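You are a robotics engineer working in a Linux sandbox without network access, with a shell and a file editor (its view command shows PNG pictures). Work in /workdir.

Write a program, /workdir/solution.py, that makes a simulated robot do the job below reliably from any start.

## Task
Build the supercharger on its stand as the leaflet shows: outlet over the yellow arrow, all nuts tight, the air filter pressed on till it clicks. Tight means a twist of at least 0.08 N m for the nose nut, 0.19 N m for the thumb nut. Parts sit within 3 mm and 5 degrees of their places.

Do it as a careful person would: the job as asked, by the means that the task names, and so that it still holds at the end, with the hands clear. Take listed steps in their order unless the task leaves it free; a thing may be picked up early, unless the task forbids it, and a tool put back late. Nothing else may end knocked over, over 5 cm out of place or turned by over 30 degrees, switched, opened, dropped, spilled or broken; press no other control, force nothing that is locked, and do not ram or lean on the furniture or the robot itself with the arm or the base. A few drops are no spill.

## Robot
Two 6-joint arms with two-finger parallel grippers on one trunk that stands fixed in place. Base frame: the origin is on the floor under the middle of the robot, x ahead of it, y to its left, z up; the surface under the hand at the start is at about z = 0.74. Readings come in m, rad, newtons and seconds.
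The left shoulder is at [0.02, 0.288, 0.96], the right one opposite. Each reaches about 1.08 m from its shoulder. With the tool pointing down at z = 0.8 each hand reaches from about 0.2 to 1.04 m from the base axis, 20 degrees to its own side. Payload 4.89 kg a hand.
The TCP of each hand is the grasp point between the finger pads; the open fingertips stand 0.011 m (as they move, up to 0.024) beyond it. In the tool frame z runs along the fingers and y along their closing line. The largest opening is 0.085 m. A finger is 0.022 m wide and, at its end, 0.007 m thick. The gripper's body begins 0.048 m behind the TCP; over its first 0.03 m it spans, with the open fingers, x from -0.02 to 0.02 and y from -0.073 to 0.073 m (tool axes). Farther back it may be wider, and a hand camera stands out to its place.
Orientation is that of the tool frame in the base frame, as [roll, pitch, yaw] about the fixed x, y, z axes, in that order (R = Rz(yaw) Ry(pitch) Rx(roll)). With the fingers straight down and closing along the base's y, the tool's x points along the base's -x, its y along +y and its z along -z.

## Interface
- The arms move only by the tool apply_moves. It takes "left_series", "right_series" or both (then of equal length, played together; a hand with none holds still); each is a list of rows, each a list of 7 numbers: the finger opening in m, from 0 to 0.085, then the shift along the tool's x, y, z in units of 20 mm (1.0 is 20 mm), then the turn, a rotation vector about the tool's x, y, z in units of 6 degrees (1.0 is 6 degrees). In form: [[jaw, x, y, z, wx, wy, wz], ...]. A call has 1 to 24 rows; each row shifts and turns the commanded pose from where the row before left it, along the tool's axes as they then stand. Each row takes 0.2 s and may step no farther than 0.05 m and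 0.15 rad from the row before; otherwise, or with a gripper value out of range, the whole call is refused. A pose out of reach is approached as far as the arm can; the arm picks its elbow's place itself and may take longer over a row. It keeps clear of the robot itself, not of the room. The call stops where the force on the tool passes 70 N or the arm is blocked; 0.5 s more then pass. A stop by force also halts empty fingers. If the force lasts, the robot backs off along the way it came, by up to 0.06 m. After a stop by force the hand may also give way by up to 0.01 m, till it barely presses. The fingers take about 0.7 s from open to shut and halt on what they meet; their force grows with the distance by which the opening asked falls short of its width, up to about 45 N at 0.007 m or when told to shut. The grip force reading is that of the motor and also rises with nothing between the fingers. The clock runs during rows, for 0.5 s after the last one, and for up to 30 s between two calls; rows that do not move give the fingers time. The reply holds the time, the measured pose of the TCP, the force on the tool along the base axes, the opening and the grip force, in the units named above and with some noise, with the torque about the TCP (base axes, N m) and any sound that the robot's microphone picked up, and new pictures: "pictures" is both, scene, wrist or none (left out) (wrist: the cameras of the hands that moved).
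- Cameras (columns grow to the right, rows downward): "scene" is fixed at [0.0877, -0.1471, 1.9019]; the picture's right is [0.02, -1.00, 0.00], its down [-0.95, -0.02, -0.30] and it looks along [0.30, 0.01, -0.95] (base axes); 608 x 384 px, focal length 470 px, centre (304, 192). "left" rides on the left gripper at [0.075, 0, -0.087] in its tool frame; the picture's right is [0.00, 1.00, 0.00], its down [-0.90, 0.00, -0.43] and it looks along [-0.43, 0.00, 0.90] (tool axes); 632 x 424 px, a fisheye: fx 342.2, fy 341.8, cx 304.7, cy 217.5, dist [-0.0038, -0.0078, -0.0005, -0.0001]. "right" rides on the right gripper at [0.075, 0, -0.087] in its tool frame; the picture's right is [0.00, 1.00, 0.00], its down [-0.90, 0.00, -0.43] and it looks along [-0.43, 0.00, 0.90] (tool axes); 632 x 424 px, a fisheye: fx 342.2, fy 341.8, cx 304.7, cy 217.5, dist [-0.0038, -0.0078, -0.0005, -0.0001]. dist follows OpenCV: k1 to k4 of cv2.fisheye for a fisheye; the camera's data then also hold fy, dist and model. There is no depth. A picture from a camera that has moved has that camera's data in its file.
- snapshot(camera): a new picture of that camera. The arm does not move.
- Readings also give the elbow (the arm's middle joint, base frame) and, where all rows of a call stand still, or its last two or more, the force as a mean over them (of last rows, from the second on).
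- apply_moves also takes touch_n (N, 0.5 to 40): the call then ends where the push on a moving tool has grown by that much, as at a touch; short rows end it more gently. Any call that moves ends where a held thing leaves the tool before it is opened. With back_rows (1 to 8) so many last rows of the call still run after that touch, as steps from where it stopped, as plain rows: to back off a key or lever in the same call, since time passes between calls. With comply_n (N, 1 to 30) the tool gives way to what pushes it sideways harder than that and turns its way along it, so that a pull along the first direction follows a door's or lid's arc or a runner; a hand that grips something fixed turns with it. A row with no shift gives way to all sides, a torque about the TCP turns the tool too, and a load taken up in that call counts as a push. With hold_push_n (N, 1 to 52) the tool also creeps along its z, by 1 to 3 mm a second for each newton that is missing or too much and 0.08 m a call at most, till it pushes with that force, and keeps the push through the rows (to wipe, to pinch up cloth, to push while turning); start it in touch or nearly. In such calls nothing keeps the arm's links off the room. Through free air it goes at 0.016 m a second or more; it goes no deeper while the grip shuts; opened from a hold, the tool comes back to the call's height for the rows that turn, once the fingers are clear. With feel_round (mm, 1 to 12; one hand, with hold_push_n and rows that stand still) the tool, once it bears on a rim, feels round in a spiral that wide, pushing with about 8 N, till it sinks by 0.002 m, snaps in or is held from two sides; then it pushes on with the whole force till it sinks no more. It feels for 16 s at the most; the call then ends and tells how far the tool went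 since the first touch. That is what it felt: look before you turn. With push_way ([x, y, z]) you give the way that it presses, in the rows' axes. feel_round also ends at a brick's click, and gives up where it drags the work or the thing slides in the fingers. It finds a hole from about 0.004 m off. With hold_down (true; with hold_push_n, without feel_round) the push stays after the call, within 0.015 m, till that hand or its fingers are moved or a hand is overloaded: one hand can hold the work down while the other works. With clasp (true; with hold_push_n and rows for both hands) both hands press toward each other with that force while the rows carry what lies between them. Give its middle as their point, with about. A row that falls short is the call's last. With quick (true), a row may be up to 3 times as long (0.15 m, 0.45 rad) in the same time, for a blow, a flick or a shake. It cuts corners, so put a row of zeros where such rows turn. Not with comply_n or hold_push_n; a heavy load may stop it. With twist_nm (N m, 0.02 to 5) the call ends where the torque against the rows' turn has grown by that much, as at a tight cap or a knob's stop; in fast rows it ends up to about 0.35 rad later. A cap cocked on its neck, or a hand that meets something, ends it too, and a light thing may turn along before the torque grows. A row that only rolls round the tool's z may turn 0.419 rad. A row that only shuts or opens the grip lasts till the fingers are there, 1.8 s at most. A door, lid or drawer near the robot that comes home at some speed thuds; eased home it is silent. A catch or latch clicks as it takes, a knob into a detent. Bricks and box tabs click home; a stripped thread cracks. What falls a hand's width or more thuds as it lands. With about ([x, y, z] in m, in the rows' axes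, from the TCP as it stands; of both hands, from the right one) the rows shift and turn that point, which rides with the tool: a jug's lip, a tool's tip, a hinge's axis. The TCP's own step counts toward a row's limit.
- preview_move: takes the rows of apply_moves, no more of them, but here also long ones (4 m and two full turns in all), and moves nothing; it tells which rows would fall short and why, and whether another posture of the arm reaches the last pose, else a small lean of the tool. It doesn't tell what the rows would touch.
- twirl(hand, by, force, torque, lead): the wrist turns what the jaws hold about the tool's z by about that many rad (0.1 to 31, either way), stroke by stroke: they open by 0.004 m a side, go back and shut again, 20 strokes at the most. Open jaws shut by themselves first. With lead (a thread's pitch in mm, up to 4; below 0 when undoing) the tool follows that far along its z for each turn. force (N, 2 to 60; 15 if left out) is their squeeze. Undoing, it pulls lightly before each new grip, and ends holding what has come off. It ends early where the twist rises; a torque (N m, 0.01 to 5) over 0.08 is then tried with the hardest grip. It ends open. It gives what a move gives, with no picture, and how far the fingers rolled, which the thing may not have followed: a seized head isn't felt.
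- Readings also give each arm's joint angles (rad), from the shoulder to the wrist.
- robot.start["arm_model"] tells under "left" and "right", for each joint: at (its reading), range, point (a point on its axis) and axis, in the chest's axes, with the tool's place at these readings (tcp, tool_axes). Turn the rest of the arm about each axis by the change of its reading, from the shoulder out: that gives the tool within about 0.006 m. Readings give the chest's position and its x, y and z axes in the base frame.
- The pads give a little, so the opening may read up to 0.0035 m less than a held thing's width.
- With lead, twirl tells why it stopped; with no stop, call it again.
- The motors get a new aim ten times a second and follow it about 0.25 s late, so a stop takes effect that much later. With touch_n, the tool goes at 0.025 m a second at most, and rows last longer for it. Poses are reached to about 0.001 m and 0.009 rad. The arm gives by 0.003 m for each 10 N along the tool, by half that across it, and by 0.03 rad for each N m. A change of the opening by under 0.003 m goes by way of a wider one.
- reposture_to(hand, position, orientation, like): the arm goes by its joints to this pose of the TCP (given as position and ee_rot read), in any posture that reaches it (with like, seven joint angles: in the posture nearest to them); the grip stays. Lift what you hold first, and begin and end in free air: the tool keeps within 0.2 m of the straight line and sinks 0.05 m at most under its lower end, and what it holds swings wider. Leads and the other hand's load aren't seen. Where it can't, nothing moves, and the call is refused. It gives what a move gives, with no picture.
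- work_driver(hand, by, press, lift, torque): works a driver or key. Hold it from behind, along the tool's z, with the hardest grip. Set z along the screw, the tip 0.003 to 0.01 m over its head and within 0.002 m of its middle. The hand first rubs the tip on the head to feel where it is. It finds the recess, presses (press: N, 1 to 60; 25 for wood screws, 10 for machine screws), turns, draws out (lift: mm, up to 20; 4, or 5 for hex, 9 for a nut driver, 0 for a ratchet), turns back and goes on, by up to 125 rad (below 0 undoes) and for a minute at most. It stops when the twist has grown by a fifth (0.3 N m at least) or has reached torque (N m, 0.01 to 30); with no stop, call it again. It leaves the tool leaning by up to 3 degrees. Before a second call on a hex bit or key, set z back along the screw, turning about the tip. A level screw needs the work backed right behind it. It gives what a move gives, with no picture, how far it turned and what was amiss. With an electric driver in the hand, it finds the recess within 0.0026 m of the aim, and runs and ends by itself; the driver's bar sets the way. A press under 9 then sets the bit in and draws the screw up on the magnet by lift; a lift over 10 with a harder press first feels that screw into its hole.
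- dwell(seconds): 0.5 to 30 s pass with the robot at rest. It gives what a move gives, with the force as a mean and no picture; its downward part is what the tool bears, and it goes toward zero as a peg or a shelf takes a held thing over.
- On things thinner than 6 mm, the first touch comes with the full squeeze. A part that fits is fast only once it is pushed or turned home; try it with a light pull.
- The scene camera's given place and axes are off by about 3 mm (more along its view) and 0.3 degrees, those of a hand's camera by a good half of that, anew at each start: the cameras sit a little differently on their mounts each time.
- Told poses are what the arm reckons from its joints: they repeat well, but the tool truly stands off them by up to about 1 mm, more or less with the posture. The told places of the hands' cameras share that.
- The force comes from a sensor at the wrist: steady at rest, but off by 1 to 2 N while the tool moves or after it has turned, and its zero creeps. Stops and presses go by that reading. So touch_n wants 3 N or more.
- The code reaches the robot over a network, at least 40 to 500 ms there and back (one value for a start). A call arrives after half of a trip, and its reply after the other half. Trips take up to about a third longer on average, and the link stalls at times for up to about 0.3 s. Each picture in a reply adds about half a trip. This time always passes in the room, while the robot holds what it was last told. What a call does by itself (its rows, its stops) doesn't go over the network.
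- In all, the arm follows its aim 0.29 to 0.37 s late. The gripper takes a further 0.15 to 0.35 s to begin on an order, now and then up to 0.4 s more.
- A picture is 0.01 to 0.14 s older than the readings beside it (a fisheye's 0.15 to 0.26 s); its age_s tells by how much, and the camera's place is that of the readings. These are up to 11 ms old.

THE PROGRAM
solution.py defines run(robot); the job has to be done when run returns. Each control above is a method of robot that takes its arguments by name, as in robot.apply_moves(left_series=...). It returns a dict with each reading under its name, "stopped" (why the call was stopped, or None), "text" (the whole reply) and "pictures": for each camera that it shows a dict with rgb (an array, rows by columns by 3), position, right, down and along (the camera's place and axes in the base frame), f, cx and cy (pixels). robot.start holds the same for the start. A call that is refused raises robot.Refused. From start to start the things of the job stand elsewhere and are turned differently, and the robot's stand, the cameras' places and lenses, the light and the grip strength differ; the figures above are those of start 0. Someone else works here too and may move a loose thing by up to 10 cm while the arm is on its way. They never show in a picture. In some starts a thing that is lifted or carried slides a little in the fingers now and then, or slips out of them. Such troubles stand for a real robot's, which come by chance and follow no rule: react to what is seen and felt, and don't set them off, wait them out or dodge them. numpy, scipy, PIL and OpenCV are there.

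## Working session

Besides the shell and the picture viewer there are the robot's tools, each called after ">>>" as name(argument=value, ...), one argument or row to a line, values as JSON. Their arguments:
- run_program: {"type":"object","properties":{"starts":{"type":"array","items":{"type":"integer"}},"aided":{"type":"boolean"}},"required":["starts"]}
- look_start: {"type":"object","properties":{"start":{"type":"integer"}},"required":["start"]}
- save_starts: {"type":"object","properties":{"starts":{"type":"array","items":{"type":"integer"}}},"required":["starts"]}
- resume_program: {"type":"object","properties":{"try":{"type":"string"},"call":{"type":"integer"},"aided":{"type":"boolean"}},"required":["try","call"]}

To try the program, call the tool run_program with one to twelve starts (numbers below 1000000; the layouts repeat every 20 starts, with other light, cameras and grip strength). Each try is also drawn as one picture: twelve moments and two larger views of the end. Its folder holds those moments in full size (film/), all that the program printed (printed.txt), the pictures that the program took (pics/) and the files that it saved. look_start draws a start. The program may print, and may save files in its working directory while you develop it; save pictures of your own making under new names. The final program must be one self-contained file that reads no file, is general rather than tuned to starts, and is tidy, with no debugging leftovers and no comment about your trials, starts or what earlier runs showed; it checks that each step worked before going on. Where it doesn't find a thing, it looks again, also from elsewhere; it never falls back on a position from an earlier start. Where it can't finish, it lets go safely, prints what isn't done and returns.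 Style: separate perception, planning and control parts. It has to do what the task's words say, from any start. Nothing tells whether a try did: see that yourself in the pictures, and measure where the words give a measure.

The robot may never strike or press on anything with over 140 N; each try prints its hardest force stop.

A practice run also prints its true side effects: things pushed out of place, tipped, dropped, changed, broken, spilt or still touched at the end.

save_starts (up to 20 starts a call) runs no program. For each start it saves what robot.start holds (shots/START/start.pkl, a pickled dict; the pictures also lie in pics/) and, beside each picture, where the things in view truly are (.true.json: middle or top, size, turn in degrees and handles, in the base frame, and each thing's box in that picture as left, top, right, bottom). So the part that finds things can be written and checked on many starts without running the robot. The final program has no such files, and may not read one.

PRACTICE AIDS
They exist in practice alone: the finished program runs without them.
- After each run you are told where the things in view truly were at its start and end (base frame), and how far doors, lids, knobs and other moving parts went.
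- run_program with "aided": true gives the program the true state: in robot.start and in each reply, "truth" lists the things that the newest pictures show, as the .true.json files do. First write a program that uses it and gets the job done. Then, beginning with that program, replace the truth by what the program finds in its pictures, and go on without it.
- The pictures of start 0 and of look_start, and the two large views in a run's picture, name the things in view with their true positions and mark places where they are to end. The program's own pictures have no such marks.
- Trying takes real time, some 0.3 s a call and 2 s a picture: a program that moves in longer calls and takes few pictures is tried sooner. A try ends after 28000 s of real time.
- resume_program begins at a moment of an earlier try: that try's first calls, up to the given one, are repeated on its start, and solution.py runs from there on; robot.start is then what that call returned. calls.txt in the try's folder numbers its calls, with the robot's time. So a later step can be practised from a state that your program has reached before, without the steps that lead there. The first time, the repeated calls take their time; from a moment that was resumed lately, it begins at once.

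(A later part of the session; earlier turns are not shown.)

```bash
cd /workdir && cat src/60_job*.py
```

```text
# ======================================================================
# The job
# ======================================================================

STEEP_LOOK = 13 * DEG       # how far off the upright the camera sees its target
SLANT_LOOK = 30 * DEG


@dataclass
class Hold:
    """A part in a hand."""
    arm: Arm
    part: Part
    width: float
    grip: Frame        # the part in the tool's frame
    seen: Fit          # the same, as the hand's camera last saw it

    @property
    def load(self):
        return self.grip.to_world(self.part.kind.shape.shell(5 * MM)[0])

    @property
    def frame(self):
        return self.arm.frame.carry(self.grip)


class Job:
    TRIES = 10
    LOOKOUT_Z = 1.06

    def __init__(self, robot):
        self.robot = robot
        self.arms = {side: Arm(robot, side) for side in ("right", "left")}
        self.reaches = {side: arm.reach for side, arm in self.arms.items()}
        self.arm = self.bench = None
        self.steps = list(LEAFLET_STEPS)
        self.lookout_yaws = itertools.cycle([0.0, 50 * DEG, -50 * DEG])
        self.doubts = []

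    # ----- getting about

    def park(self, arm):
        rest = Pose(np.array([0.40, np.copysign(0.50, arm.reach.base[1]), 1.12]), 0.0)
        if self.bench:
            arm.travel(rest, Room(self.bench))
        else:
            arm.move(arm.pose.at(max(arm.pose.p[2], self.LOOKOUT_Z)))
            arm.go(rest, swing=True)

    def use(self, side):
        """Only one arm is over the bench at a time."""
        if self.arm and self.arm.side != side:
            self.park(self.arm)
        self.arm = self.arms[side]
        return self.arm

    def look_at(self, target, z, yaw=None, slant=STEEP_LOOK):
        """A list with a picture of the target, or an empty one if there is no place to look from."""
        room = Room(self.bench)
        for rise in (0, 0.03, 0.06, 0.09):
            pose = self.arm.reach.vantage(target, z + rise, yaw, slant)
            if pose and room.for_arm(self.arm.reach, pose, WIDEST) > 15 * MM:
                self.arm.jaws = WIDEST
                self.arm.travel(pose, room)
                return [self.arm.look()]
        return []

    # ----- taking stock

    def locate_stand(self):
        """Looks for the stand with the scene camera, and failing that with each hand's."""
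        stand = find_stand([View(self.robot.snapshot(camera="scene")["pictures"]["scene"])])
        for arm in self.arms.values():
            if not stand:
                arm.go(Pose(np.array([0.55, arm.reach.base[1] / 3, 1.15]), 0.0, 15 * DEG), swing=True)
                stand = find_stand([arm.look()])
                self.park(arm)
        if not stand:
            raise Setback("the stand is not to be seen")
        return stand

    def look_over_half(self, yaw=0.0):
        outward = np.sign(self.arm.reach.base[1])
        return [view for ahead, aside in ((0.15, 0.30), (-0.13, 0.26))
                for view in self.look_at(self.bench.stand.origin + (ahead, outward * aside, 0), self.LOOKOUT_Z, yaw)]

    def survey_side(self, arm):
        """Looks over one half of the bench, and learns this arm's camera on the stand."""
        middle, wide = self.bench.stand.origin, self.look_over_half()
        bearing = arm.reach.bearing(middle)
        close = self.look_at(middle, self.LOOKOUT_Z, bearing + wrap(45 * DEG - bearing, 90 * DEG))
        for roll in (0, -2.1, 2.1):
            arm.travel(Pose(middle + 0.19 * UP, bearing + roll), Room(self.bench))
            close.append(arm.look())
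        fit = calibrate(self.bench.stand, close)
        arm.mount, arm.stand, self.bench.stand = fit.mount, fit.frame, fit.frame
        return [view.remounted(arm.mount) for view in wide + close]

    def survey(self):
        for arm in self.arms.values():
            self.park(arm)
        self.bench = Bench(self.locate_stand())
        views = [view for side in self.arms for view in self.survey_side(self.use(side))]
        wide = [view for view in views if view.tool.origin[2] > self.LOOKOUT_Z - 0.02]
        self.bench.find_outline(wide)
        self.bench.find_leaflet(wide)
        self.bench.take_stock(views, self.bench.stand.origin, Bench.RANGE)

    def look_round(self, target, z, yaw=0.0):
        """Pictures of a target from two sides."""
        return [view for turn in (-1, 1)
                for view in self.look_at(target, z, self.arm.reach.bearing(target) + yaw + turn, SLANT_LOOK)]

    def look_for(self, kind):
        """Looks for a lost part, from new angles each time: round the hand, all over the bench, and on the assembly."""
        bench, yaw = self.bench, next(self.lookout_yaws)
        near = at_height(self.arm.frame.origin, bench.top)
        views = self.look_round(near, bench.top + 0.24, yaw)
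        bench.take_stock(views, near, 0.2, toppled=True, least=bench.PLAIN)
        self.inspect(kind)
        if bench.missing(kind):
            for side in sorted(self.arms, key=lambda side: side != self.arm.side):
                self.use(side)
                views += self.look_over_half(yaw) + self.look_at(bench.stand.origin, self.LOOKOUT_Z, yaw, SLANT_LOOK)
            bench.take_stock(views, bench.stand.origin, bench.RANGE, toppled=True)
            self.inspect(kind)
        if bench.missing(kind) and len(perches := bench.perches(kind, bench.stand.origin, bench.RANGE)):
            middle = perches.mean(0)
            bench.search_assembly(kind, self.look_round(middle, middle[2] + 0.15, yaw / 2))
            self.inspect(kind)

    def inspect(self, kind):
        """Has a close look at each part of a kind that may not rest as it is thought to."""
        for part in [part for part in self.bench.loose if part.kind is kind and not part.sure]:
            handy = min(self.arms.values(), key=lambda arm: gap(part.middle, arm.reach.base) - 0.3 * (arm is self.arm))
            self.use(handy.side)
            views = self.look_round(part.middle, part.middle[2] + 0.12, next(self.lookout_yaws) / 2)
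            self.bench.reconsider(part, views)

    def keep_track(self, kind):
        """Makes sure of where all the parts of a kind are."""
        self.inspect(kind)
        if self.bench.missing(kind):
            self.look_for(kind)

    # ----- picking

    def choose(self, parts, seat):
        """The best plan that the robot can also carry out."""
        for _, plan in itertools.islice(ranked_plans(self.bench, self.reaches, parts, seat, self.arm.side), 200):
            before, home = hover(plan.part, plan.pick, plan.width), plan.home
            over = home.shifted(seat.way_out * (seat.stroke + 0.02))
            z = max(before.p[2], over.p[2])
            if self.use(plan.side).can_reach([before.at(z), plan.pick, plan.pick.at(z), over.at(z), home]):
                return plan
        raise NoWay("there is no way to take it to its place")

    def candidates(self, seat):
        """The parts that could go to a seat; one that is stuck on it comes first."""
        self.keep_track(seat.kind)
        parts = [part for part in self.bench.loose if part.kind is seat.kind]
        if not parts:
            raise Setback("it is not to be seen")
        return [part for part in parts if gap(part.middle, seat.frame.origin) < 5 * MM] or parts

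    def approach(self, parts, seat):
        """Has a close look at the handiest of the parts, and plans its move."""
        plan = self.choose(parts, seat)
        middle, yaw, slant = plan.part.middle, plan.pick.yaw, STEEP_LOOK
        if plan.part.kind is SPACER and plan.part.frame.upright:
            yaw, slant = yaw + np.copysign(90 * DEG, wrap(self.arm.reach.bearing(middle) - yaw)), SLANT_LOOK
        views = self.look_at(middle, max(self.bench.top + 0.19, plan.pick.p[2] + 0.08), yaw, slant)
        for view in views:
            self.bench.review(view, plan.part)
        if plan.part not in self.bench.loose:
            self.bench.balked.append(plan.pick)
            raise Setback("it is no longer where it was")
        return self.choose([plan.part], seat), views

    def pick(self, plan, earlier_views):
        arm, part, width = self.arm, plan.part, plan.width
        part.sure = False
        arm.jaws = arm.spread = min(width + SPARE, WIDEST)
        arm.travel(hover(part, plan.pick, width), Room(self.bench))
        seen = self.bench.check(part, arm.look(), *earlier_views)
        if not seen:
            raise Setback("it is no longer where it was")
        pick, part.frame = Pose.nearest(seen.frame.carry(part.frame.relative(plan.pick.frame))), seen.frame
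        if room_round(self.bench, part, lowest_tip(pick, width)).for_hand(pick, arm.jaws) < 1.5 * MM:
            raise Setback("there is too little room for the fingers")
        arm.settle(hover(part, pick, width))
        if not arm.feel(pick, 5, stride=5 * MM):
            arm.settle(pick)
        elif np.linalg.norm(arm.frame.origin - pick.p) > 3 * MM:
            raise Setback("the fingers met something on the way in")
        if not arm.shut_on(width):
            self.bench.forget([part])
            raise Setback("the fingers did not get hold of it")
        view = arm.look()
        held = pinched(part, view)
        self.bench.loose.remove(part)
        arm.heard.clear()
        return Hold(arm, part, width, view.tool.relative(centred(held, view.tool)),
                    seen_grip(part.kind, view.tool.relative(held.frame), view))

    @staticmethod
    def check_grip(hold):
        """Follows the part if it has slid in the fingers."""
        kind, view = hold.part.kind, hold.arm.look()
        now = seen_grip(kind, hold.seen.frame, view, hold.seen.support)
        if now.support > 0.45 and has_slid(kind, hold.seen.frame, now.frame, view):
            hold.grip, hold.seen = now.frame.carry(hold.seen.frame.relative(hold.grip)), now

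    # ----- fitting

    def carry(self, hold, seat, place):
        """Brings the part to just short of its seat; gives the pose in which it will be home."""
        arm, ahead = hold.arm, seat.way_out * (seat.stroke + 20 * MM)
        if arm.feel(arm.pose.shifted(0.03 * UP), 30, 5 * MM):
            raise Setback("it does not come free")
        arm.travel(tool_pose(place, hold.grip).shifted(ahead), Room(self.bench), hold.load)
        self.check_grip(hold)
        home = tool_pose(place, hold.grip)
        arm.settle(home.shifted(seat.way_out * (seat.stroke + 5 * MM)))
        return home

    @staticmethod
    def slide_on(arm, seat, home, end):
        """Feels the part along its way in, to so far short of home; gives how far short it stays."""
        def short(point):
            return float((point - home.p) @ seat.way_out)

        legs = (seat.stroke - 16 * MM, 2 * MM), (end + 5 * MM, 5 * MM)      # how far in, and in what strides
        start, searches = arm.pose, 0
        for _ in range(16):
            before, aimed = short(arm.frame.origin), short(arm.pose.p)
            way, stride = next((leg for leg in legs if end < leg[0] < min(before, aimed) - 2 * MM), (end, 2 * MM))
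            beyond = 3 * MM * (way <= seat.lead)
            touched = arm.feel(start.shifted(seat.way_out * (way - beyond - short(start.p))), 8, stride)
            now = short(arm.frame.origin)
            if now < end + 2 * MM and (touched or way == end):
                break
            if (touched or way == end) and before - now < MM:
                if searches == 2 or searches and now < end + 5 * MM:
                    break
                arm.feel_round(-seat.way_out)
                searches += 1
                if np.linalg.norm(np.cross(arm.frame.origin - home.p, seat.way_out)) > 7 * MM:
                    break
            start = arm.give_way(seat.way_out) if touched else arm.pose
        return short(arm.frame.origin)

    @staticmethod
    def press(arm, seat, force):
        """Pushes a part on along its way with that force, and eases off again."""
        arm.feel(arm.pose.shifted(-seat.way_out * 0.02), force, MM)
        arm.move(arm.pose.shifted(arm.force @ seat.way_out * 0.15 * MM * seat.way_out))

    def click_on(self, arm, seat):
        for force in (15, 25, 35):
            if not arm.clicked:
                self.press(arm, seat, force)
        if not arm.clicked and not arm.feel(arm.pose.shifted(seat.way_out * 5 * MM), 5, MM):
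            raise Setback("it did not click on")

    @staticmethod
    def stand_up(hold, seat, home):
        """Brings a leaning hand upright round a nut that rests on its thread; gives the new home pose."""
        arm = hold.arm
        upright = pinch(seat.frame.origin + seat.kind.hold * UP, home.yaw, 0.0, hold.width)
        if abs(home.tilt) < 3 * DEG or not arm.reach.allows(upright, upright.shifted(0.04 * UP)):
            return home
        arm.set_jaws(hold.width + 8 * MM)
        arm.go(upright.shifted(seat.lead * UP))
        return upright

    def screw(self, hold, seat, home):
        """Runs a nut down and tightens it; gives the twist that it took."""
        arm, axis = hold.arm, seat.frame.origin
        arc = turning_arc(arm.reach, room_at(self.bench, seat, None), arm.pose, axis, hold.width + 8 * MM)
        crank = Crank(arm, axis, hold.width, arc, home.p[2])
        crank.turn(2 * np.pi * (seat.lead / PITCH + 0.3))
        twist, margin = 0.0, 0.04
        for _ in range(14):
            was_down, twist = twist > 0.7 * seat.twist, max(twist, crank.tighten(seat.twist + 0.09))
            if twist > seat.twist + margin or "crack" in arm.heard:
                break
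            # Pads that slip on a nut that is down still drive it on by its corners in long, hard strokes.
            crank.turn(5.0 if was_down else 2.0, hard=was_down)
            margin -= 0.02 * was_down
        return twist

    def fit(self, hold, seat, place):
        """Takes a held part home, and makes it fast if it is a nut or clicks on."""
        arm, name = hold.arm, seat.kind.name
        home = self.carry(hold, seat, place)
        end = max(shortfall(seat, home, hold.width), seat.lead)
        if isinstance(seat, Spare):
            arm.feel(home.shifted((end - MM) * UP), 5)
            return
        short = self.slide_on(arm, seat, home, end)
        if seat.push == "click" and arm.clicked:
            return
        guided = end + 10 * MM if seat.kind.symmetry else seat.stroke - 8 * MM
        if short > max(end + 3 * MM, guided * seat.by_weight):
            raise Setback("it would not go on")
        if short > end + 3 * MM:
            arm.feel(home.shifted(short * seat.way_out), 8)
        if seat.push == "click":
            self.click_on(arm, seat)
        elif seat.push:
            self.press(arm, seat, 15)
        elif seat.lead:
            twist = self.screw(hold, seat, self.stand_up(hold, seat, home))
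            if twist < seat.twist or "crack" in arm.heard:
                self.doubts.append(f"a {name} is not tight: it took {twist:.2f} N m")

    def put_back(self, hold, seat):
        """Draws a part off its seat and sets it down where it came from."""
        arm, rest = hold.arm, tool_pose(hold.part.frame, hold.grip)
        if gap(arm.frame.origin, rest.p) > 0.01:
            off = seat.stroke + 0.035 - (hold.frame.origin - seat.frame.origin) @ seat.way_out
            if off > 0 and np.hypot(*seat.frame.to_local(hold.frame.origin)[:2]) < 0.015:
                arm.feel(arm.pose.shifted(seat.way_out * off), 25, 5 * MM)
                self.check_grip(hold)
                rest = tool_pose(hold.part.frame, hold.grip)
            arm.travel(rest.shifted(0.05 * UP), Room(self.bench), hold.load)
        arm.feel(rest.shifted(-2 * MM * UP), 5, 4 * MM)
        self.bench.loose.append(hold.part)

    def height_on_seat(self, seat, place):
        """How far from home a part sits on its seat, by eye and from other sides too if need be; None if not there."""
        kind, middle, yaw = seat.kind, Part(seat.kind, place).middle, self.arm.pose.yaw
        views = [self.arm.look()]
        for turn in (100 * DEG, -100 * DEG, None):
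            support, off = self.bench.seating(kind, place, seat.way_out, views)
            if support > 0.6 and off < 4 * MM:
                return 0.0
            views += self.look_at(middle, middle[2] + 0.08, yaw + turn, SLANT_LOOK) if turn else []
        higher, more, way = max((*self.bench.seating(kind, place.shifted(way * seat.way_out), seat.way_out, views), way)
                                for way in np.arange(3 * MM, seat.stroke + 8 * MM, 5 * MM))
        return way + more if higher > 0.65 and (higher > support + 0.15 or off > 4 * MM) else None

    def confirm(self, seat, place, fitted):
        """Makes sure that a part that was fitted, or else was dropped over its seat, is home."""
        kind, height = seat.kind, self.height_on_seat(seat, place)
        if height is None:
            self.look_for(kind)
            if not fitted or not self.bench.missing(kind):
                raise Setback("it fell off")
        elif height < 4 * MM and (fitted or seat.by_weight):
            return
        elif not (fitted and seat.lead):
            self.bench.loose.append(Part(kind, place.shifted(height * seat.way_out)))
            raise Setback("it stuck on its way in")
        self.doubts.append(f"a {kind.name} could not be seen at its place")

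    def transfer(self, parts, step):
        """Takes one of the parts to a seat that is given from the stand; gives that part at its new place."""
        plan, views = self.approach(parts, step.on(self.bench.stand))
        arm, fitted = self.arm, True
        seat, place = step.on(arm.stand), arm.stand.carry(self.bench.stand.relative(plan.place))
        self.bench.balked += [plan.pick, plan.home]
        hold = self.pick(plan, views)
        try:
            self.fit(hold, seat, place)
        except Setback:
            if not arm.empty:
                self.put_back(hold, seat)
                raise
            if gap(hold.frame.origin, place.origin) > 0.05:
                raise
            fitted = False
        arm.let_go()
        if not isinstance(seat, Spare):
            self.confirm(seat, place, fitted)
        del self.bench.balked[-2:]
        return Part(seat.kind, plan.place, sure=not isinstance(seat, Spare))

    def recover(self, kind, setback):
        print(f"{kind.name}: {setback}")
        with suppress(Setback):
            self.arm.let_go()

    def set_aside(self, parts):
        """Takes one of the parts to a free place; if they offer no hold at all, they are looked for anew."""
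        spare = spare_seat(self.bench, parts)
        for seat in (rack_seat(self.bench) if spare.kind is ROTOR else replace(spare, tipping=True), spare):
            with suppress(NoWay):
                self.bench.loose.append(self.transfer(parts, seat))
                return
        self.bench.forget(parts)
        raise Setback("it offers no hold")

    def clear_stand(self):
        """Sets aside the parts that stand on the stand's own plate, where they would soon be boxed in."""
        bench = self.bench
        for kind in dict.fromkeys(part.kind for part in bench.loose if bench.on_stand(part)):
            for _ in range(self.TRIES):
                try:
                    self.keep_track(kind)
                    parts = [part for part in bench.loose if part.kind is kind and bench.on_stand(part)]
                    if not parts:
                        break
                    self.set_aside(parts)
                except Setback as setback:
                    self.recover(kind, setback)

    def try_step(self, step):
        """Fits a part, or else brings one to where it can be picked for that; tells whether the step is done."""
        parts = self.candidates(step.on(self.bench.stand))
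        try:
            self.bench.seated.append(self.transfer(parts, step))
            return True
        except NoWay:
            self.set_aside(parts)
            return False

    def do_step(self, step):
        earlier_doubts = len(self.doubts)
        for _ in range(self.TRIES):
            del self.doubts[earlier_doubts:]
            try:
                if self.try_step(step):
                    return
            except Setback as setback:
                self.recover(step.kind, setback)
        raise Setback(f"the {step.kind.name} could not be fitted")

    def build(self):
        try:
            self.survey()
            self.clear_stand()
            while self.steps:
                self.do_step(self.steps[0])
                self.steps.pop(0)
            print("All the steps of the leaflet were carried out.")
        except Setback as setback:
            print(f"Stopped: {setback}. Not done: {', '.join(step.kind.name for step in self.steps)}.")
        for doubt in self.doubts:
            print(f"Not sure of this: {doubt}.")
        if self.arm:
            with suppress(Setback):
                self.park(self.arm)


def run(robot):
    Job(robot).build()
```

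```bash
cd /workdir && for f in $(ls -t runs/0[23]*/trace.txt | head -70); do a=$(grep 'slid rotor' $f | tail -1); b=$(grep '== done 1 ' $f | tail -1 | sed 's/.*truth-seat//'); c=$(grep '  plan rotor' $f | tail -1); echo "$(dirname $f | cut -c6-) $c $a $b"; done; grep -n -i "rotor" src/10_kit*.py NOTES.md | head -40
```

```text
039_start7    plan rotor right yaw 166 tilt 0 > yaw 16 tilt 1  
039_start10    plan rotor left yaw 52 tilt -15 > yaw 52 tilt -12  
039_start16    plan rotor left yaw 14 tilt 0 > yaw -16 tilt -0  
039_start1    plan rotor right yaw 35 tilt 0 > yaw 45 tilt 0    slid rotor short 2.3 end 0.0  [-0.   0.7 -0. ] tilt 0
039_start4    plan rotor right yaw -20 tilt 0 > yaw -0 tilt 0    slid rotor short -1.0 end 0.0  [-0.9 -0.3  0. ] tilt 0
039_start13    plan rotor right yaw -46 tilt 39 > yaw 44 tilt -50  
038_start4    plan rotor left yaw -130 tilt 0 > yaw -100 tilt -0    slid rotor short 15.7 end 0.0 
038_start16    plan rotor left yaw -122 tilt -45 > yaw 0 tilt 45    slid rotor short 6.7 end 0.0  [8.  2.4 7. ] tilt 8
038_start7    plan rotor right yaw 38 tilt 39 > yaw 90 tilt -51    slid rotor short -0.8 end 0.0  [-0.1  0.8 -0. ] tilt 0
038_start13    plan rotor left yaw 125 tilt -45 > yaw -0 tilt 45    slid rotor short 5.1 end 0.0  [-2.6 -1.9  8. ] tilt 3
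038_start10    plan rotor left yaw -0 tilt 0 > yaw -15 tilt 0    slid rotor short -0.2 end 0.0  [-0.4  0.1  0. ] tilt 0
038_start1    plan rotor left yaw -15 tilt 0 > yaw -30 tilt 0    slid rotor short -0.9 end 0.0  [-0.1  0.6 -0. ] tilt 0
036_start95    plan rotor left yaw -15 tilt 0 > yaw -30 tilt 0    slid rotor short -1.1 end 0.0 
036_start83    plan rotor left yaw -15 tilt 0 > yaw -30 tilt 0    slid rotor short -0.8 end 0.0 
036_start99    plan rotor left yaw -15 tilt 8 > yaw -15 tilt 8    slid rotor short 0.2 end 0.0 
036_start86    plan rotor left yaw -15 tilt 0 > yaw -45 tilt 0    slid rotor short 4.3 end 0.0 
035_start83    plan rotor left yaw -15 tilt 0 > yaw -30 tilt 0    slid rotor short -1.0 end 0.0 
035_start95    plan rotor left yaw -15 tilt 0 > yaw -30 tilt 0    slid rotor short -0.9 end 0.0 
035_start99    plan rotor left yaw -15 tilt 8 > yaw -15 tilt 8    slid rotor short -0.0 end 0.0 
035_start89    plan rotor left yaw -15 tilt 0 > yaw -30 tilt 0    slid rotor short -0.5 end 0.0 
033_start43    plan rotor left yaw -15 tilt 0 > yaw -30 tilt 0    slid rotor short -0.7 end 0.0  [ 0.4 -0.4  0. ] tilt 0
033_start40    plan rotor left yaw -15 tilt 0 > yaw -30 tilt 0    slid rotor short -0.7 end 0.0  [-0.4 -0.9  0. ] tilt 0
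033_start48    plan rotor left yaw -15 tilt 0 > yaw -30 tilt 0    slid rotor short -1.7 end 0.0  [-0.4  0.6  0. ] tilt 0
033_start57    plan rotor left yaw -0 tilt 0 > yaw -15 tilt 0    slid rotor short -0.3 end 0.0  [ 0.1 -0.5  0. ] tilt 0
033_start41    plan rotor left yaw -15 tilt 0 > yaw -30 tilt 0    slid rotor short -1.1 end 0.0  [-1.1 -1.5 -0. ] tilt 0
033_start50    plan rotor left yaw -0 tilt 0 > yaw -15 tilt 0    slid rotor short -0.2 end 0.0  [-0.2  0.2 -0. ] tilt 0
033_start44    plan rotor left yaw -15 tilt 0 > yaw -30 tilt 0    slid rotor short 0.7 end 0.0  [-0.2  0.9  0. ] tilt 0
033_start54    plan rotor left yaw -0 tilt 0 > yaw -30 tilt 0    slid rotor short 5.0 end 0.0  [-0.2  0.2  0. ] tilt 0
033_start52    plan rotor left yaw -0 tilt 0 > yaw -15 tilt 0    slid rotor short -0.2 end 0.0  [ 0.  -0.4  0. ] tilt 0
033_start45    plan rotor left yaw 0 tilt 0 > yaw -30 tilt 0    slid rotor short -0.7 end 0.0  [ 0.4  0.6 -0. ] tilt 0
032_start51    plan rotor left yaw -15 tilt 0 > yaw -45 tilt 0    slid rotor short -1.9 end 0.0  [-0.1 -0.3  0. ] tilt 0
032_start53    plan rotor left yaw -0 tilt 0 > yaw -30 tilt 0    slid rotor short 0.4 end 0.0  [-0.  -0.1  0. ] tilt 0
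032_start58    plan rotor left yaw -0 tilt 0 > yaw -15 tilt 0    slid rotor short -0.4 end 0.0  [-0.1 -0.3 -0. ] tilt 0
032_start55    plan rotor left yaw -15 tilt 0 > yaw -30 tilt 0    slid rotor short -0.0 end 0.0  [-0.6  0.4  0. ] tilt 0
032_start42    plan rotor left yaw -15 tilt 0 > yaw -30 tilt 0    slid rotor short -1.2 end 0.0  [ 0.2 -0.4  0. ] tilt 0
032_start56    plan rotor left yaw -15 tilt 0 > yaw -45 tilt 0    slid rotor short -1.2 end 0.0  [-0.2  0.2 -0. ] tilt 0
032_start47    plan rotor left yaw -15 tilt 0 > yaw -30 tilt 0    slid rotor short -0.4 end 0.0  [ 0.3 -0.3 -0. ] tilt 0
032_start46    plan rotor left yaw -15 tilt 0 > yaw -45 tilt 0    slid rotor short -1.2 end 0.0  [-0.3  0.1 -0. ] tilt 0
031_start9   
030_start9   
029_start9   
028_start9    plan rotor left yaw -15 tilt 0 > yaw -30 tilt 0    slid rotor short -1.2 end 0.0  [-1.1  1.2 -0. ] tilt 0
028_start19    plan rotor left yaw -15 tilt 8 > yaw -15 tilt 8    slid rotor short -0.1 end 0.0  [-0.7  0.5 -0. ] tilt 0
028_start8    plan rotor left yaw -15 tilt 0 > yaw -30 tilt 0    slid rotor short -1.7 end 0.0  [-0.5  0.2  0. ] tilt 0
028_start3    plan rotor left yaw -15 tilt 0 > yaw -30 tilt 0    slid rotor short -1.1 end 0.0  [-0.3  0.1  0. ] tilt 0
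028_start17    plan rotor left yaw -0 tilt 0 > yaw -15 tilt 0    slid rotor short -0.5 end 0.0  [-0.1  0.5  0. ] tilt 0
028_start5    plan rotor left yaw 0 tilt 0 > yaw -30 tilt 0    slid rotor short 4.5 end 0.0  [0.8 1.3 0. ] tilt 0
028_start1    plan rotor left yaw -15 tilt 0 > yaw -30 tilt 0    slid rotor short -0.9 end 0.0  [-0.1  0.5 -0. ] tilt 0
028_start4    plan rotor left yaw -15 tilt 0 > yaw -30 tilt 0    slid rotor short -0.8 end 0.0  [-0.9 -0.3 -0. ] tilt 0
027_start7    plan rotor left yaw -15 tilt 0 > yaw -30 tilt 0  
027_start4    plan rotor left yaw -15 tilt 0 > yaw -30 tilt 0  
027_start12    plan rotor left yaw 0 tilt 0 > yaw -15 tilt 0  
027_start18    plan rotor left yaw -0 tilt 0 > yaw -15 tilt 0  
026_start1    plan rotor right yaw 143 tilt -51 > yaw 90 tilt 39    slid rotor short 4.9 end 0.0 
026_start8    plan rotor left yaw -19 tilt 30 > yaw -49 tilt 30  
026_start4    plan rotor left yaw -39 tilt -51 > yaw -0 tilt 39  
026_start5    plan rotor right yaw -16 tilt 16 > yaw 30 tilt 16    slid rotor short 1.9 end 0.0 
025_start13    plan rotor left yaw 0 tilt 0 > yaw -30 tilt 0    slid rotor short -1.3 end 0.0  [0.3 0.3 0. ] tilt 0
025_start36    plan rotor left yaw -15 tilt 0 > yaw -45 tilt 0    slid rotor short -2.6 end 0.0  [0.  0.5 0. ] tilt 0
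025_start9    plan rotor left yaw -15 tilt 0 > yaw -30 tilt 0    slid rotor short -1.7 end 0.0  [-1.   1.2 -0. ] tilt 0
025_start35    plan rotor left yaw -15 tilt 0 > yaw -30 tilt 0    slid rotor short -0.9 end 0.0  [-0.6  0.4  0. ] tilt 0
025_start1    plan rotor left yaw -15 tilt 0 > yaw -30 tilt 0    slid rotor short -0.6 end 0.0  [-0.2  0.7 -0. ] tilt 0
025_start23   
025_start31   
025_start17   
024_start11    plan rotor left yaw -15 tilt 0 > yaw -45 tilt 0    slid rotor short -1.3 end 0.0  [0.7 0.2 0. ] tilt 0
023_start11    plan rotor left yaw -15 tilt 0 > yaw -45 tilt 0    slid rotor short 3.4 end 0.0  [0.6 0.3 0. ] tilt 0
023_start3    plan rotor left yaw -15 tilt 0 > yaw -30 tilt 0    slid rotor short -0.9 end 0.0  [-0.2 -0.   0. ] tilt 0
022_start12    plan rotor left yaw 0 tilt 0 > yaw -15 tilt 0    slid rotor short 8.7 end 0.0  [0.9 1.3 0. ] tilt 0
022_start6    plan rotor left yaw -15 tilt 0 > yaw -45 tilt 0    slid rotor short 7.4 end 0.0  [ 2.9 -2.5  7. ] tilt 4
src/10_kit.py:66:ROTOR_SOLIDS = [
src/10_kit.py:69:ROTOR = sort_of("rotor", ROTOR_SOLIDS, height=144, radius=12, width=10, hold=105,
src/10_kit.py:70:                on_side=Shape(*ROTOR_SOLIDS, tube(9.8, 18, 24, "gold", crisp="sides foot")))
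src/10_kit.py:118:                  SPACER, ROTOR]
src/10_kit.py:120:ROTOR_IN_RACK = Frame(mm(0, 0, 10))
src/10_kit.py:121:FULL_RACK = Shape(*RACK.solids, *ROTOR.shape.placed(ROTOR_IN_RACK))
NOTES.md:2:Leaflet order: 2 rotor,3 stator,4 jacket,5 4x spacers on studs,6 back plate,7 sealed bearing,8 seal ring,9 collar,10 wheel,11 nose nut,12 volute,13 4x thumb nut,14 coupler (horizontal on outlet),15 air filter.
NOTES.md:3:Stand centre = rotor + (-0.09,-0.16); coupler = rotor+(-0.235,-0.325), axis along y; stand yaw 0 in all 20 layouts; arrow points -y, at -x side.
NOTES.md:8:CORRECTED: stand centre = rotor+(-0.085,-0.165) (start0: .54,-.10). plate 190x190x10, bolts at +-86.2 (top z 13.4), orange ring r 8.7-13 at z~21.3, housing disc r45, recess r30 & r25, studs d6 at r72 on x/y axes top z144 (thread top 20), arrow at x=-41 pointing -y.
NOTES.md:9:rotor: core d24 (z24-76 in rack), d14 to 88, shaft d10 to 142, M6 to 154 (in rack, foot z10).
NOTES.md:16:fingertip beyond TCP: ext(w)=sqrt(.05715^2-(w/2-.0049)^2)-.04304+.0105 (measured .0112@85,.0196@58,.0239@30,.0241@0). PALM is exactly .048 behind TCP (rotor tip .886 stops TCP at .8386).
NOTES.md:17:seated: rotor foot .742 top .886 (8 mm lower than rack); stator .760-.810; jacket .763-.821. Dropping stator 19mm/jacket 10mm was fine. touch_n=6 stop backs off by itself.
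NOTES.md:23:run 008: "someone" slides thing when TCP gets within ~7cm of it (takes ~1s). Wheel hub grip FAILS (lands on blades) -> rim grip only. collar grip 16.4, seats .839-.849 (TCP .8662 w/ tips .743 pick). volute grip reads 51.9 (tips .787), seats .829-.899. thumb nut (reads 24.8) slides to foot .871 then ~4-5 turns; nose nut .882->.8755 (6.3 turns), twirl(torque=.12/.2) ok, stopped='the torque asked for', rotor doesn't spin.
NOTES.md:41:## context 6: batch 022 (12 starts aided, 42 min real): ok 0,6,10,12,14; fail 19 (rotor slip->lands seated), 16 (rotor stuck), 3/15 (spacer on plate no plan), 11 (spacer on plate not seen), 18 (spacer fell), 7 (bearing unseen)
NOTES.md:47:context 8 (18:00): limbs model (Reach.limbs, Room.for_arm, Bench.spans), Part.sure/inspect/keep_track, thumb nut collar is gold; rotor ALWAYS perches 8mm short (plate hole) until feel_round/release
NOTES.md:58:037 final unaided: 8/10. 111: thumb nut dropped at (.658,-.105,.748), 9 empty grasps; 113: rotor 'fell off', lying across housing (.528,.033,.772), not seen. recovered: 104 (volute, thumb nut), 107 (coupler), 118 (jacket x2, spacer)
```

```bash
cd /workdir && tail -45 runs/040_start1/trace.txt | cut -c1-190; tail -32 runs/040_start13/trace.txt | cut -c1-190
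```

```text
184 t420 set_jaws<let_go<transfer l n1 p[759.  118.1 808.9] F[-0.1 -0.1  0. ] T[  0 -10  10] o35.3
185 t422 move<let_go<transfer l n2 p[737.9 123.7 828.5] F[ 0.5  0.  -0.3] T[-20  10 -30] o35.3
186 t422 look<height_on_seat<confirm
   seating rotor 0.65 +0.5
187 t422 can_reach<choose<approach
   plan rotor left yaw 15 tilt 0 > yaw -0 tilt 0
188 t424 move<travel<travel2 l n3 p[737.6 124.6 959.3] F[ 0.  -0.3 -0.8] T[  10 -100   20] o85.1
189 t426 move<go<travel l n4 p[797.6 119.4 959.8] F[-0.5  1.8  0.4] T[-190  -60  -40] o85.1
190 t426 look<look_at<approach
   check rotor True 0.37 moved 1.2 [0.2 0.1 0. ]
   check stator True 0.19 moved 3.1 [ 3.4 -0.2  0. ]
191 t426 can_reach<choose<approach
   plan rotor left yaw 15 tilt 0 > yaw -0 tilt 0
192 t429 move<travel<travel2 l n1 p[775.3 114.2 958.9] F[-0.7  1.7  0.4] T[-170  -70  -30] o21.5
193 t430 move<go<travel l n1 p[775.1 114.3 933.9] F[-1.   1.4  0.7] T[-170 -140  -40] o21.5
194 t430 look<pick<transfer
   check rotor True 0.41 moved 1.3 [ 0.1 -0.2  0. ]
195 t431 move<go<settle l n1 p[774.  113.6 933.2] F[-0.7  1.7  0.8] T[-170 -100  -40] o21.5
196 t434 move<feel<pick l n11 p[774.2 113.3 879.3] F[-0.3 -0.1  0.2] T[  0 -20  20] o21.5
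197 t435 move<go<settle l n1 p[774.2 113.3 879.5] F[ 0.  -0.3  0.3] T[30 20  0] o21.5
198 t436 move<go<settle l n1 p[774.2 113.3 879.5] F[-0.1 -0.1  0.5] T[ 0 10 10] o21.5
199 t437 set_jaws<shut_on<pick l n1 p[774.2 113.4 879.5] F[-0.2  0.4 -0.1] T[20 20 10] o9.9
200 t437 look<pick<transfer
   seen_grip rotor at [ -0.8  -0.  128.7] d [ 0.1 -0.1 -0.7] rot -0.1 sup 0.92 true-seen [0.1 0.5 0.7] tilt 0
201 t440 move<feel<carry l n7 p[774.1 113.5 909.1] F[ 0.1  0.3 -2.4] T[-40  20 -20] o9.9
202 t441 move<travel<travel2 l n1 p[773.9 114.5 953.9] F[ 0.  -0.2 -2.8] T[ 20 -10   0] o9.9
203 t442 move<travel<travel2 l n4 p[688.8 -50.4 953.8] F[ 0.6  0.7 -2.3] T[-100  110    0] o9.9
204 t443 move<go<travel l n1 p[689.  -50.3 915.3] F[ 0.4  0.5 -1.9] T[-50  80   0] o9.9
205 t443 look<check_grip<carry
   seen_grip rotor at [ -0.8  -0.1 128.3] d [ 0.  -0.  -0.4] rot -0.1 sup 0.88 true-seen [0.3 0.3 1. ] tilt 0
206 t445 move<go<settle l n1 p[689.1 -50.2 900.4] F[ 0.6  0.5 -1.8] T[-80  80  10] o9.9
207 t446 move<go<settle l n1 p[689.4 -51.3 899.8] F[ 0.5  0.5 -1.9] T[-60  90   0] o9.9
208 t448 move<feel<slide_on l n11 p[689.3 -50.2 879.5] F[ 0.5 -0.1 -2.3] T[-10  50 -10] o9.9
209 t450 move<feel<slide_on l n1 p[689.5 -50.3 879.2] F[-1.   0.5  3.5] T[ 20  30 -10] o9.9
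210 t451 move<feel<slide_on l n5 p[690.5 -50.5 879.3] F[ 0.4  0.1 -0.3] T[   0 -100    0] o9.9 stopped=stopped in row 4 (left hand): the force on the tool changed by as much as was asked; th
211 t468 feel_round<slide_on<so l n2 p[694.8 -52.9 878.2] F[0.4 2.8 6.4] T[ 310 -100    0] o9.9 the left tool went since the first touch=[0.0049, -0.002, -0.0011]
212 t470 move<feel<slide_on l n5 p[694.2 -52.7 878.2] F[0.8 2.  1.2] T[330 -40   0] o9.9 stopped=stopped in row 4 (left hand): the force on the tool changed by as much as was asked; the comm
213 t487 feel_round<slide_on<so l n2 p[699.  -53.9 876.2] F[0.1 5.5 5.6] T[680  80 -40] o10.6 the left tool went since the first touch=[0.0048, -0.0011, -0.0017]
   slid rotor short 4.8 end 0.0
214 t489 move<feel<fit l n6 p[690.  -51.8 876.9] F[1.7 3.2 5.5] T[ 490 -220  -50] o9.9
215 t491 set_jaws<let_go<transfer l n1 p[689.8 -51.5 877. ] F[ 0.1  0.  -0.1] T[  0  10 -10] o22.1
216 t492 move<let_go<transfer l n2 p[689.1 -51.8 902.6] F[ 0.1  0.  -0.5] T[-10   0 -30] o22.4
217 t492 look<height_on_seat<confirm
   seating rotor 0.72 +1.5
== done 1 call 217 t492 real 662 rotor truth-seat [-0.  -0.4  8. ] tilt 0
   check bearing True 0.30 moved 1.0 [-1.6  0.6 -0. ]
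123 t276 can_reach<choose<approach
   plan rotor left yaw -30 tilt 0 > yaw -0 tilt 0
124 t279 move<travel<travel2 l n1 p[624.6 214.7 959.4] F[ 1.7 -0.8  0. ] T[100 270 -10] o22.4
125 t280 move<go<travel l n1 p[624.7 214.7 934.1] F[ 1.7 -1.4  0.4] T[190 230  30] o22.4
126 t280 look<pick<transfer
   check rotor True 0.47 moved 1.0 [-0.2 -0.4 -0. ]
127 t282 move<go<settle l n1 p[623.4 215.6 933.7] F[ 1.4 -1.6  0.8] T[220 210  20] o22.4
128 t285 move<feel<pick l n11 p[623.8 215.8 879.6] F[ 0.1  0.9 -0.2] T[-130   20  -20] o22.4
129 t287 set_jaws<shut_on<pick l n1 p[623.7 215.6 879.6] F[-0.2  0.2 -0.4] T[-160   70  -20] o9.6
130 t287 look<pick<transfer
   seen_grip rotor at [ -0.7   0.  129.3] d [ 0.1  0.  -0.5] rot 0.0 sup 0.90 true-seen [0.5 0.3 0.4] tilt 0
131 t289 move<feel<carry l n7 p[623.8 215.9 909.9] F[-0.1 -0.6 -2.7] T[ 70 -30  10] o9.6
132 t290 move<travel<travel2 l n1 p[623.1 215.6 955. ] F[-0.1 -0.3 -2.2] T[ 40 -20   0] o9.6
133 t292 move<travel<travel2 l n4 p[538.3  49.7 954. ] F[1.  1.2 0. ] T[-160  160   20] o9.6
134 t293 move<go<travel l n1 p[538.7  50.4 916.1] F[1.6 1.  0.2] T[-120  240   40] o9.6
135 t293 look<check_grip<carry
   seen_grip rotor at [ -0.7   0.2 128.9] d [ 0.   0.2 -0.4] rot -0.2 sup 0.88 true-seen [-0.7  0.3  1. ] tilt 0
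136 t295 move<go<settle l n1 p[538.9  49.9 900.3] F[1.1 0.8 0.1] T[-90 200  30] o9.6
137 t296 move<go<settle l n1 p[538.7  49.8 900.1] F[1.1 1.  0.1] T[-110  170   30] o9.6
138 t299 move<feel<slide_on l n11 p[538.2  49.8 879.3] F[ 0.1  0.6 -1.8] T[10 30 10] o9.6
139 t300 move<feel<slide_on l n1 p[538.5  49.9 877.8] F[-0.1  0.6  0.8] T[-40 -50 -40] o9.6
140 t302 move<feel<slide_on l n5 p[538.9  49.7 877.7] F[ 1.1 -0.4  0.6] T[ 60 -10   0] o9.6 stopped=stopped in row 4 (left hand): the force on the tool changed by as much as was asked; the c
141 t319 feel_round<slide_on<so l n2 p[544.6  48.3 876.7] F[0.1 1.7 5.6] T[150  70 -20] o9.6 the left tool went since the first touch=[0.0054, -0.0012, -0.0012]
142 t321 move<feel<slide_on l n4 p[544.3  48.4 876.5] F[ 0.8  1.  -1.4] T[240 -70 -10] o9.6 stopped=stopped in row 4 (left hand): the force on the tool changed by as much as was asked; the c
   slid rotor short 4.7 end 0.0
143 t322 move<feel<fit l n4 p[537.4  49.4 876.3] F[ 0.6  0.2 -0.1] T[ 180 -100   10] o9.6
144 t324 set_jaws<let_go<transfer l n1 p[537.4  49.5 876.3] F[-0.2 -0.5 -0.2] T[ 80 -20  20] o22.1
145 t326 move<let_go<transfer l n2 p[537.1  49.7 906.8] F[-0.4 -0.6 -0.5] T[ 80 -50  30] o22.1
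146 t326 look<height_on_seat<confirm
   seating rotor 0.84 +0.7
== done 1 call 146 t326 real 489 rotor truth-seat [0.4 0.2 0. ] tilt 0
```

```bash
cd /workdir && sed -n 60,72p src/10_kit.py; grep -n "ROTOR" src/10_kit.py src/40_plan.py | head -20; for r in 033_start43 033_start54 028_start5 039_start1 039_start4 040_start16 040_start10; do echo "=== $r"; n=$(grep -n 'slid rotor' runs/$r/trace.txt | tail -1 | cut -d: -f1); head -$n runs/$r/trace.txt | tail -9 | cut -c1-175 | sed 's/stopped=.*/STOP/'; done; grep -n "def feel_round" -A14 src/50_control.py; grep -n "def give_way" -A14 src/50_control.py
```

```text
def sort_of(name, solids, height, radius, width, hold, **traits):
    """A Kind, from sizes in millimetres."""
    return Kind(name, Shape(*solids), *mm(height, radius, width, hold), **traits)


ROTOR_SOLIDS = [
    tube(11.5, 24, 61, "dark", crisp="sides foot"), tube(9.5, 61, 65, "dark", crisp=""),
    tube(7, 65, 79.3, "steel"), tube(4.9, 0, 132, "steel", crisp="top sides"), tube(2.8, 132, 144, "steel")]
ROTOR = sort_of("rotor", ROTOR_SOLIDS, height=144, radius=12, width=10, hold=105,
                on_side=Shape(*ROTOR_SOLIDS, tube(9.8, 18, 24, "gold", crisp="sides foot")))
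STATOR = sort_of("stator", [
    tube(22.6, 0, 5, "copper", bore=13, crisp="foot"), tube(23.8, 5, 45, "dark", crisp="sides"),
src/10_kit.py:66:ROTOR_SOLIDS = [
src/10_kit.py:69:ROTOR = sort_of("rotor", ROTOR_SOLIDS, height=144, radius=12, width=10, hold=105,
src/10_kit.py:70:                on_side=Shape(*ROTOR_SOLIDS, tube(9.8, 18, 24, "gold", crisp="sides foot")))
src/10_kit.py:118:                  SPACER, ROTOR]
src/10_kit.py:120:ROTOR_IN_RACK = Frame(mm(0, 0, 10))
src/10_kit.py:121:FULL_RACK = Shape(*RACK.solids, *ROTOR.shape.placed(ROTOR_IN_RACK))
src/40_plan.py:206:    seat_for(ROTOR, 2, 26),
src/40_plan.py:245:    if kind is ROTOR:      # by its core, or its weight would turn it between the pads
src/40_plan.py:273:    if kind is ROTOR and not part.frame.upright:
src/40_plan.py:379:        if part.kind is ROTOR:
src/40_plan.py:436:    return Socket(ROTOR, bench.stand.relative(bench.rack.carry(ROTOR_IN_RACK)), 12 * MM)
=== 033_start43
110 t164 look<check_grip<carry
   seen_grip rotor at [  1.3  -0.6 127.9] d [ 0.1  0.  -0.5] rot -0.2 sup 0.83 true-seen [-1.   0.1  1.4] tilt 0
111 t164 move<go<settle l n1 p[ 540.5 -100.1  900. ] F[ 0.5  0.3 -2.5] T[-70 100  30] o10.1
112 t167 move<feel<slide_on l n11 p[540.6 -99.3 878.8] F[ 0.   0.  -2.1] T[  0 -20   0] o10.1
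113 t168 move<feel<slide_on l n1 p[540.6 -99.7 877.7] F[ 0.1 -0.8  2.3] T[-130   90   20] o10.1
114 t170 move<feel<slide_on l n5 p[540.9 -99.9 877.7] F[ 0.3 -0.2  0.1] T[ -30 -110   10] o10.1 STOP
115 t183 feel_round<slide_on<so l n2 p[545.7 -98.8 870.5] F[-0.2  0.  -1.9] T[ 10 -50   0] o10.1 STOP
116 t184 move<feel<slide_on l n2 p[545.3 -99.9 870.3] F[-2.8 -1.8  3. ] T[-220  230  -30] o10.1
   slid rotor short -0.7 end 0.0
=== 033_start54
   seen_grip rotor at [  0.3   0.  129.1] d [ 0.1  0.  -0.3] rot -0.1 sup 0.87 true-seen [-0.  -0.5  1.4] tilt 0
77 t123 move<go<settle l n1 p[590.1  50.1 900.4] F[ 0.9  0.1 -2.4] T[  0  60 -20] o9.9
78 t124 move<go<settle l n1 p[591.2  49.4 900.8] F[ 0.9  0.2 -1.7] T[-20  80 -30] o9.9
79 t126 move<feel<slide_on l n11 p[590.1  49.6 880.2] F[-0.5  0.4 -2.2] T[-30 -80   0] o9.9
80 t127 move<feel<slide_on l n1 p[590.3  49.3 879.4] F[0.2 0.1 2.8] T[ 40 120  10] o9.9
81 t129 move<feel<slide_on l n5 p[591.   49.3 879.4] F[ 0.  -0.1  0.3] T[-10 -60  10] o9.9 STOP
82 t146 feel_round<slide_on<so l n2 p[595.6  48.  877.5] F[-2.3  1.3  5.2] T[-80 -40  30] o9.9 the left tool went since the first touch=[0.005, -0.0016, -0.0021]
83 t148 move<feel<slide_on l n5 p[595.9  47.2 877. ] F[ 0.5 -0.1  1.1] T[-70   0  40] o9.9 STOP
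   slid rotor short 5.0 end 0.0
=== 028_start5
   seen_grip rotor at [  0.4  -0.6 128.2] d [ 0.1 -0.2 -0.7] rot -0.2 sup 0.81 true-seen [0.1 1.7 1.3] tilt 0
76 t127 move<go<settle l n1 p[589.   48.8 900.2] F[-0.3 -0.4 -2. ] T[ 80 -50 -30] o10.0
77 t128 move<go<settle l n1 p[589.   49.2 900.6] F[-0.5 -0.6 -2.4] T[120 -60 -40] o10.0
78 t131 move<feel<slide_on l n11 p[589.3  49.1 879.5] F[ 0.4 -0.2 -1.8] T[-10  90  10] o10.0
79 t132 move<feel<slide_on l n1 p[589.5  48.9 879.4] F[-0.5  0.2  4.4] T[ 20 110  10] o10.0
80 t133 move<feel<slide_on l n5 p[589.6  48.6 879.4] F[-0.1 -0.5 -0.3] T[ -60 -210  -30] o10.0 STOP
81 t151 feel_round<slide_on<so l n2 p[594.5  47.9 876.4] F[-2.   1.   4.5] T[-230   30   10] o10.0 the left tool went since the first touch=[0.005, -0.0015, -0.0026]
82 t152 move<feel<slide_on l n4 p[595.   46.6 876.2] F[-0.1 -1.   1.2] T[-60 -20  40] o10.0 STOP
   slid rotor short 4.5 end 0.0
=== 039_start1
327 t535 move<go<settle r n1 p[690.1 -50.7 900.2] F[ 0.7  0.5 -2. ] T[-70 100   0] o9.6
328 t538 move<feel<slide_on r n11 p[689.8 -50.7 879.5] F[ 0.1  0.1 -1.8] T[-20 -10   0] o9.6
329 t539 move<feel<slide_on r n1 p[689.5 -50.8 877.8] F[0.2 0.  0.2] T[ 30  60 -10] o9.6
330 t541 move<feel<slide_on r n5 p[689.7 -50.6 877.8] F[0.3 0.4 0.2] T[ 20 -20 -10] o9.6 STOP
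331 t558 feel_round<slide_on<so r n2 p[694.3 -53.1 876.7] F[-2.6  5.5  4.5] T[670 390 -80] o10.6 the right tool went since the first touch=[0.0043, -0.0023, -0.001]
332 t560 move<feel<slide_on r n5 p[693.7 -52.6 876.7] F[-3.2  5.   1.4] T[570 300 -50] o10.6 STOP
333 t577 feel_round<slide_on<so r n2 p[690.6 -49.4 874. ] F[-3.4  0.9  6.9] T[150 210 -60] o9.9 the right tool went since the first touch=[-0.0033, 0.0038, -0.0027]
334 t578 move<feel<slide_on r n3 p[691.7 -49.3 873.9] F[0.  1.2 0.5] T[100 100 -20] o9.9 STOP
   slid rotor short 2.3 end 0.0
=== 039_start4
   seen_grip rotor at [  0.4   0.4 128.8] d [ 0.   0.3 -0. ] rot -0.1 sup 0.84 true-seen [ 0.3 -0.3  0.6] tilt 0
227 t394 move<go<settle r n1 p[590.5 -50.4 900.3] F[-0.4 -0.2 -2. ] T[ 40 -40 -10] o10.0
228 t395 move<go<settle r n1 p[589.2 -50.  900.9] F[-0.5 -0.8 -2.4] T[130 -60  10] o10.0
229 t398 move<feel<slide_on r n11 p[589.7 -49.9 879.6] F[ 0.2  0.3 -1.7] T[-40  20 -10] o10.0
230 t399 move<feel<slide_on r n1 p[589.9 -49.8 879.1] F[-0.4 -0.4  2.7] T[-10  20  30] o10.0
231 t400 move<feel<slide_on r n5 p[590.7 -49.6 879. ] F[ 0.6 -0.1  0.9] T[-30 -60  30] o10.0 STOP
232 t415 feel_round<slide_on<so r n2 p[590.1 -53.6 870.9] F[-0.7 -0.4 -2.2] T[-10   0 -10] o10.0 STOP
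233 t416 move<feel<slide_on r n1 p[590.6 -52.9 870.9] F[-0.3  3.6  1.5] T[340  40  20] o10.0
   slid rotor short -1.0 end 0.0
=== 040_start16
145 t305 move<go<settle l n1 p[ 490.4 -100.4  900.7] F[-0.8  0.  -1.8] T[  20 -120   40] o9.5
146 t306 move<go<settle l n1 p[ 490.3 -100.5  900.5] F[-0.7  0.2 -1.7] T[ 10 -80  30] o9.5
147 t309 move<feel<slide_on l n11 p[ 489.7 -100.6  879.8] F[ 0.3  0.2 -1.9] T[-40  50   0] o9.5
148 t310 move<feel<slide_on l n1 p[ 489.9 -100.7  879.6] F[-0.4  0.4  3.5] T[40 40  0] o9.5
149 t312 move<feel<slide_on l n5 p[ 490.1 -101.1  879.6] F[ 0.1  0.  -0.9] T[-10 -40 -30] o9.5 STOP
150 t329 feel_round<slide_on<so l n2 p[ 496.2 -102.9  878.6] F[-0.2  1.6  6.2] T[150  50 -10] o10.0 the left tool went since the first touch=[0.0058, -0.0018, -0.001]
151 t331 move<feel<slide_on l n5 p[ 495.7 -102.5  878.6] F[ 0.6 -0.1 -1.1] T[ 30 -70   0] o10.0 STOP
152 t348 feel_round<slide_on<so l n2 p[ 500.7 -104.7  876.8] F[0.7 2.  5. ] T[320 -80 -20] o10.0 the left tool went since the first touch=[0.0052, -0.0019, -0.0017]
   slid rotor short 5.1 end 0.0
=== 040_start10
   seen_grip rotor at [  0.2  -0.1 128.3] d [ 0.   0.1 -1. ] rot -0.3 sup 0.89 true-seen [-0.3 -0.3  1.5] tilt 0
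286 t558 move<go<settle l n1 p[640.5  49.4 900.5] F[ 1.1  0.  -2.2] T[  0 150  10] o9.9
287 t561 move<feel<slide_on l n11 p[640.6  49.8 880. ] F[-0.8  0.6 -2.1] T[-100  -70  -20] o9.9
288 t562 move<feel<slide_on l n1 p[640.7  49.7 879.8] F[-0.3  0.5  3.3] T[-30 110   0] o9.9
289 t564 move<feel<slide_on l n5 p[641.8  49.1 879.8] F[-0.4 -0.8  0.8] T[  30 -110    0] o9.9 STOP
290 t581 feel_round<slide_on<so l n2 p[646.   48.1 878.4] F[-3.8 -1.3  8.1] T[-10 120  10] o9.9 the left tool went since the first touch=[0.0053, -0.0013, -0.0012]
291 t583 move<feel<slide_on l n5 p[646.3  47.3 878.3] F[-0.3 -2.6  0.5] T[-230   80   10] o9.9 STOP
292 t600 feel_round<slide_on<so l n2 p[644.2  42.5 876.7] F[ 1.2 -0.1  4.8] T[ 40 -60 -10] o9.9 the left tool went since the first touch=[-0.0018, -0.0047, -0.0015]
   slid rotor short 5.0 end 0.0
137:    def feel_round(self, way):
138-        """Searches for the hole with what the hand holds, pressing that way."""
139-        self.play(np.zeros((2, 6)), hold_push_n=10, feel_round=5, push_way=(way @ self.aim.axes).tolist())
140-        self.aim = Frame(self.frame.origin, self.aim.axes)
141-
142-    def travel(self, goal, room, load=None):
143-        """Goes up, across and down to a pose, clear of all that is known; load is points in the tool's frame."""
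144-        openings = {round(opening / MM) for opening in (self.opening, (self.opening + self.jaws) / 2, self.jaws)}
145-        body = [hand_points(opening) for opening in openings] + ([] if load is None else [load])
146-        z = room.height_across(self.reach, self.pose, goal, np.vstack(body))
147-        if z > self.pose.p[2] + 3 * MM:
148-            self.move(self.pose.at(z), swing=True)
149-        brisk = dict(stride=0.08, turn=0.3, quick=True) if load is None else {}
150-        if z > goal.p[2] + 3 * MM:
151-            self.move(goal.at(z), swing=True, **brisk)
132:    def give_way(self, along):
133-        """The commanded pose, moved aside by what pushes the tool across a direction."""
134-        push = self.force - (self.force @ along) * along
135-        return self.pose.shifted(unit(push) * np.clip((np.linalg.norm(push) - 2) * 0.25 * MM, 0, 1.5 * MM))
136-
137-    def feel_round(self, way):
138-        """Searches for the hole with what the hand holds, pressing that way."""
139-        self.play(np.zeros((2, 6)), hold_push_n=10, feel_round=5, push_way=(way @ self.aim.axes).tolist())
140-        self.aim = Frame(self.frame.origin, self.aim.axes)
141-
142-    def travel(self, goal, room, load=None):
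143-        """Goes up, across and down to a pose, clear of all that is known; load is points in the tool's frame."""
144-        openings = {round(opening / MM) for opening in (self.opening, (self.opening + self.jaws) / 2, self.jaws)}
145-        body = [hand_points(opening) for opening in openings] + ([] if load is None else [load])
146-        z = room.height_across(self.reach, self.pose, goal, np.vstack(body))
```

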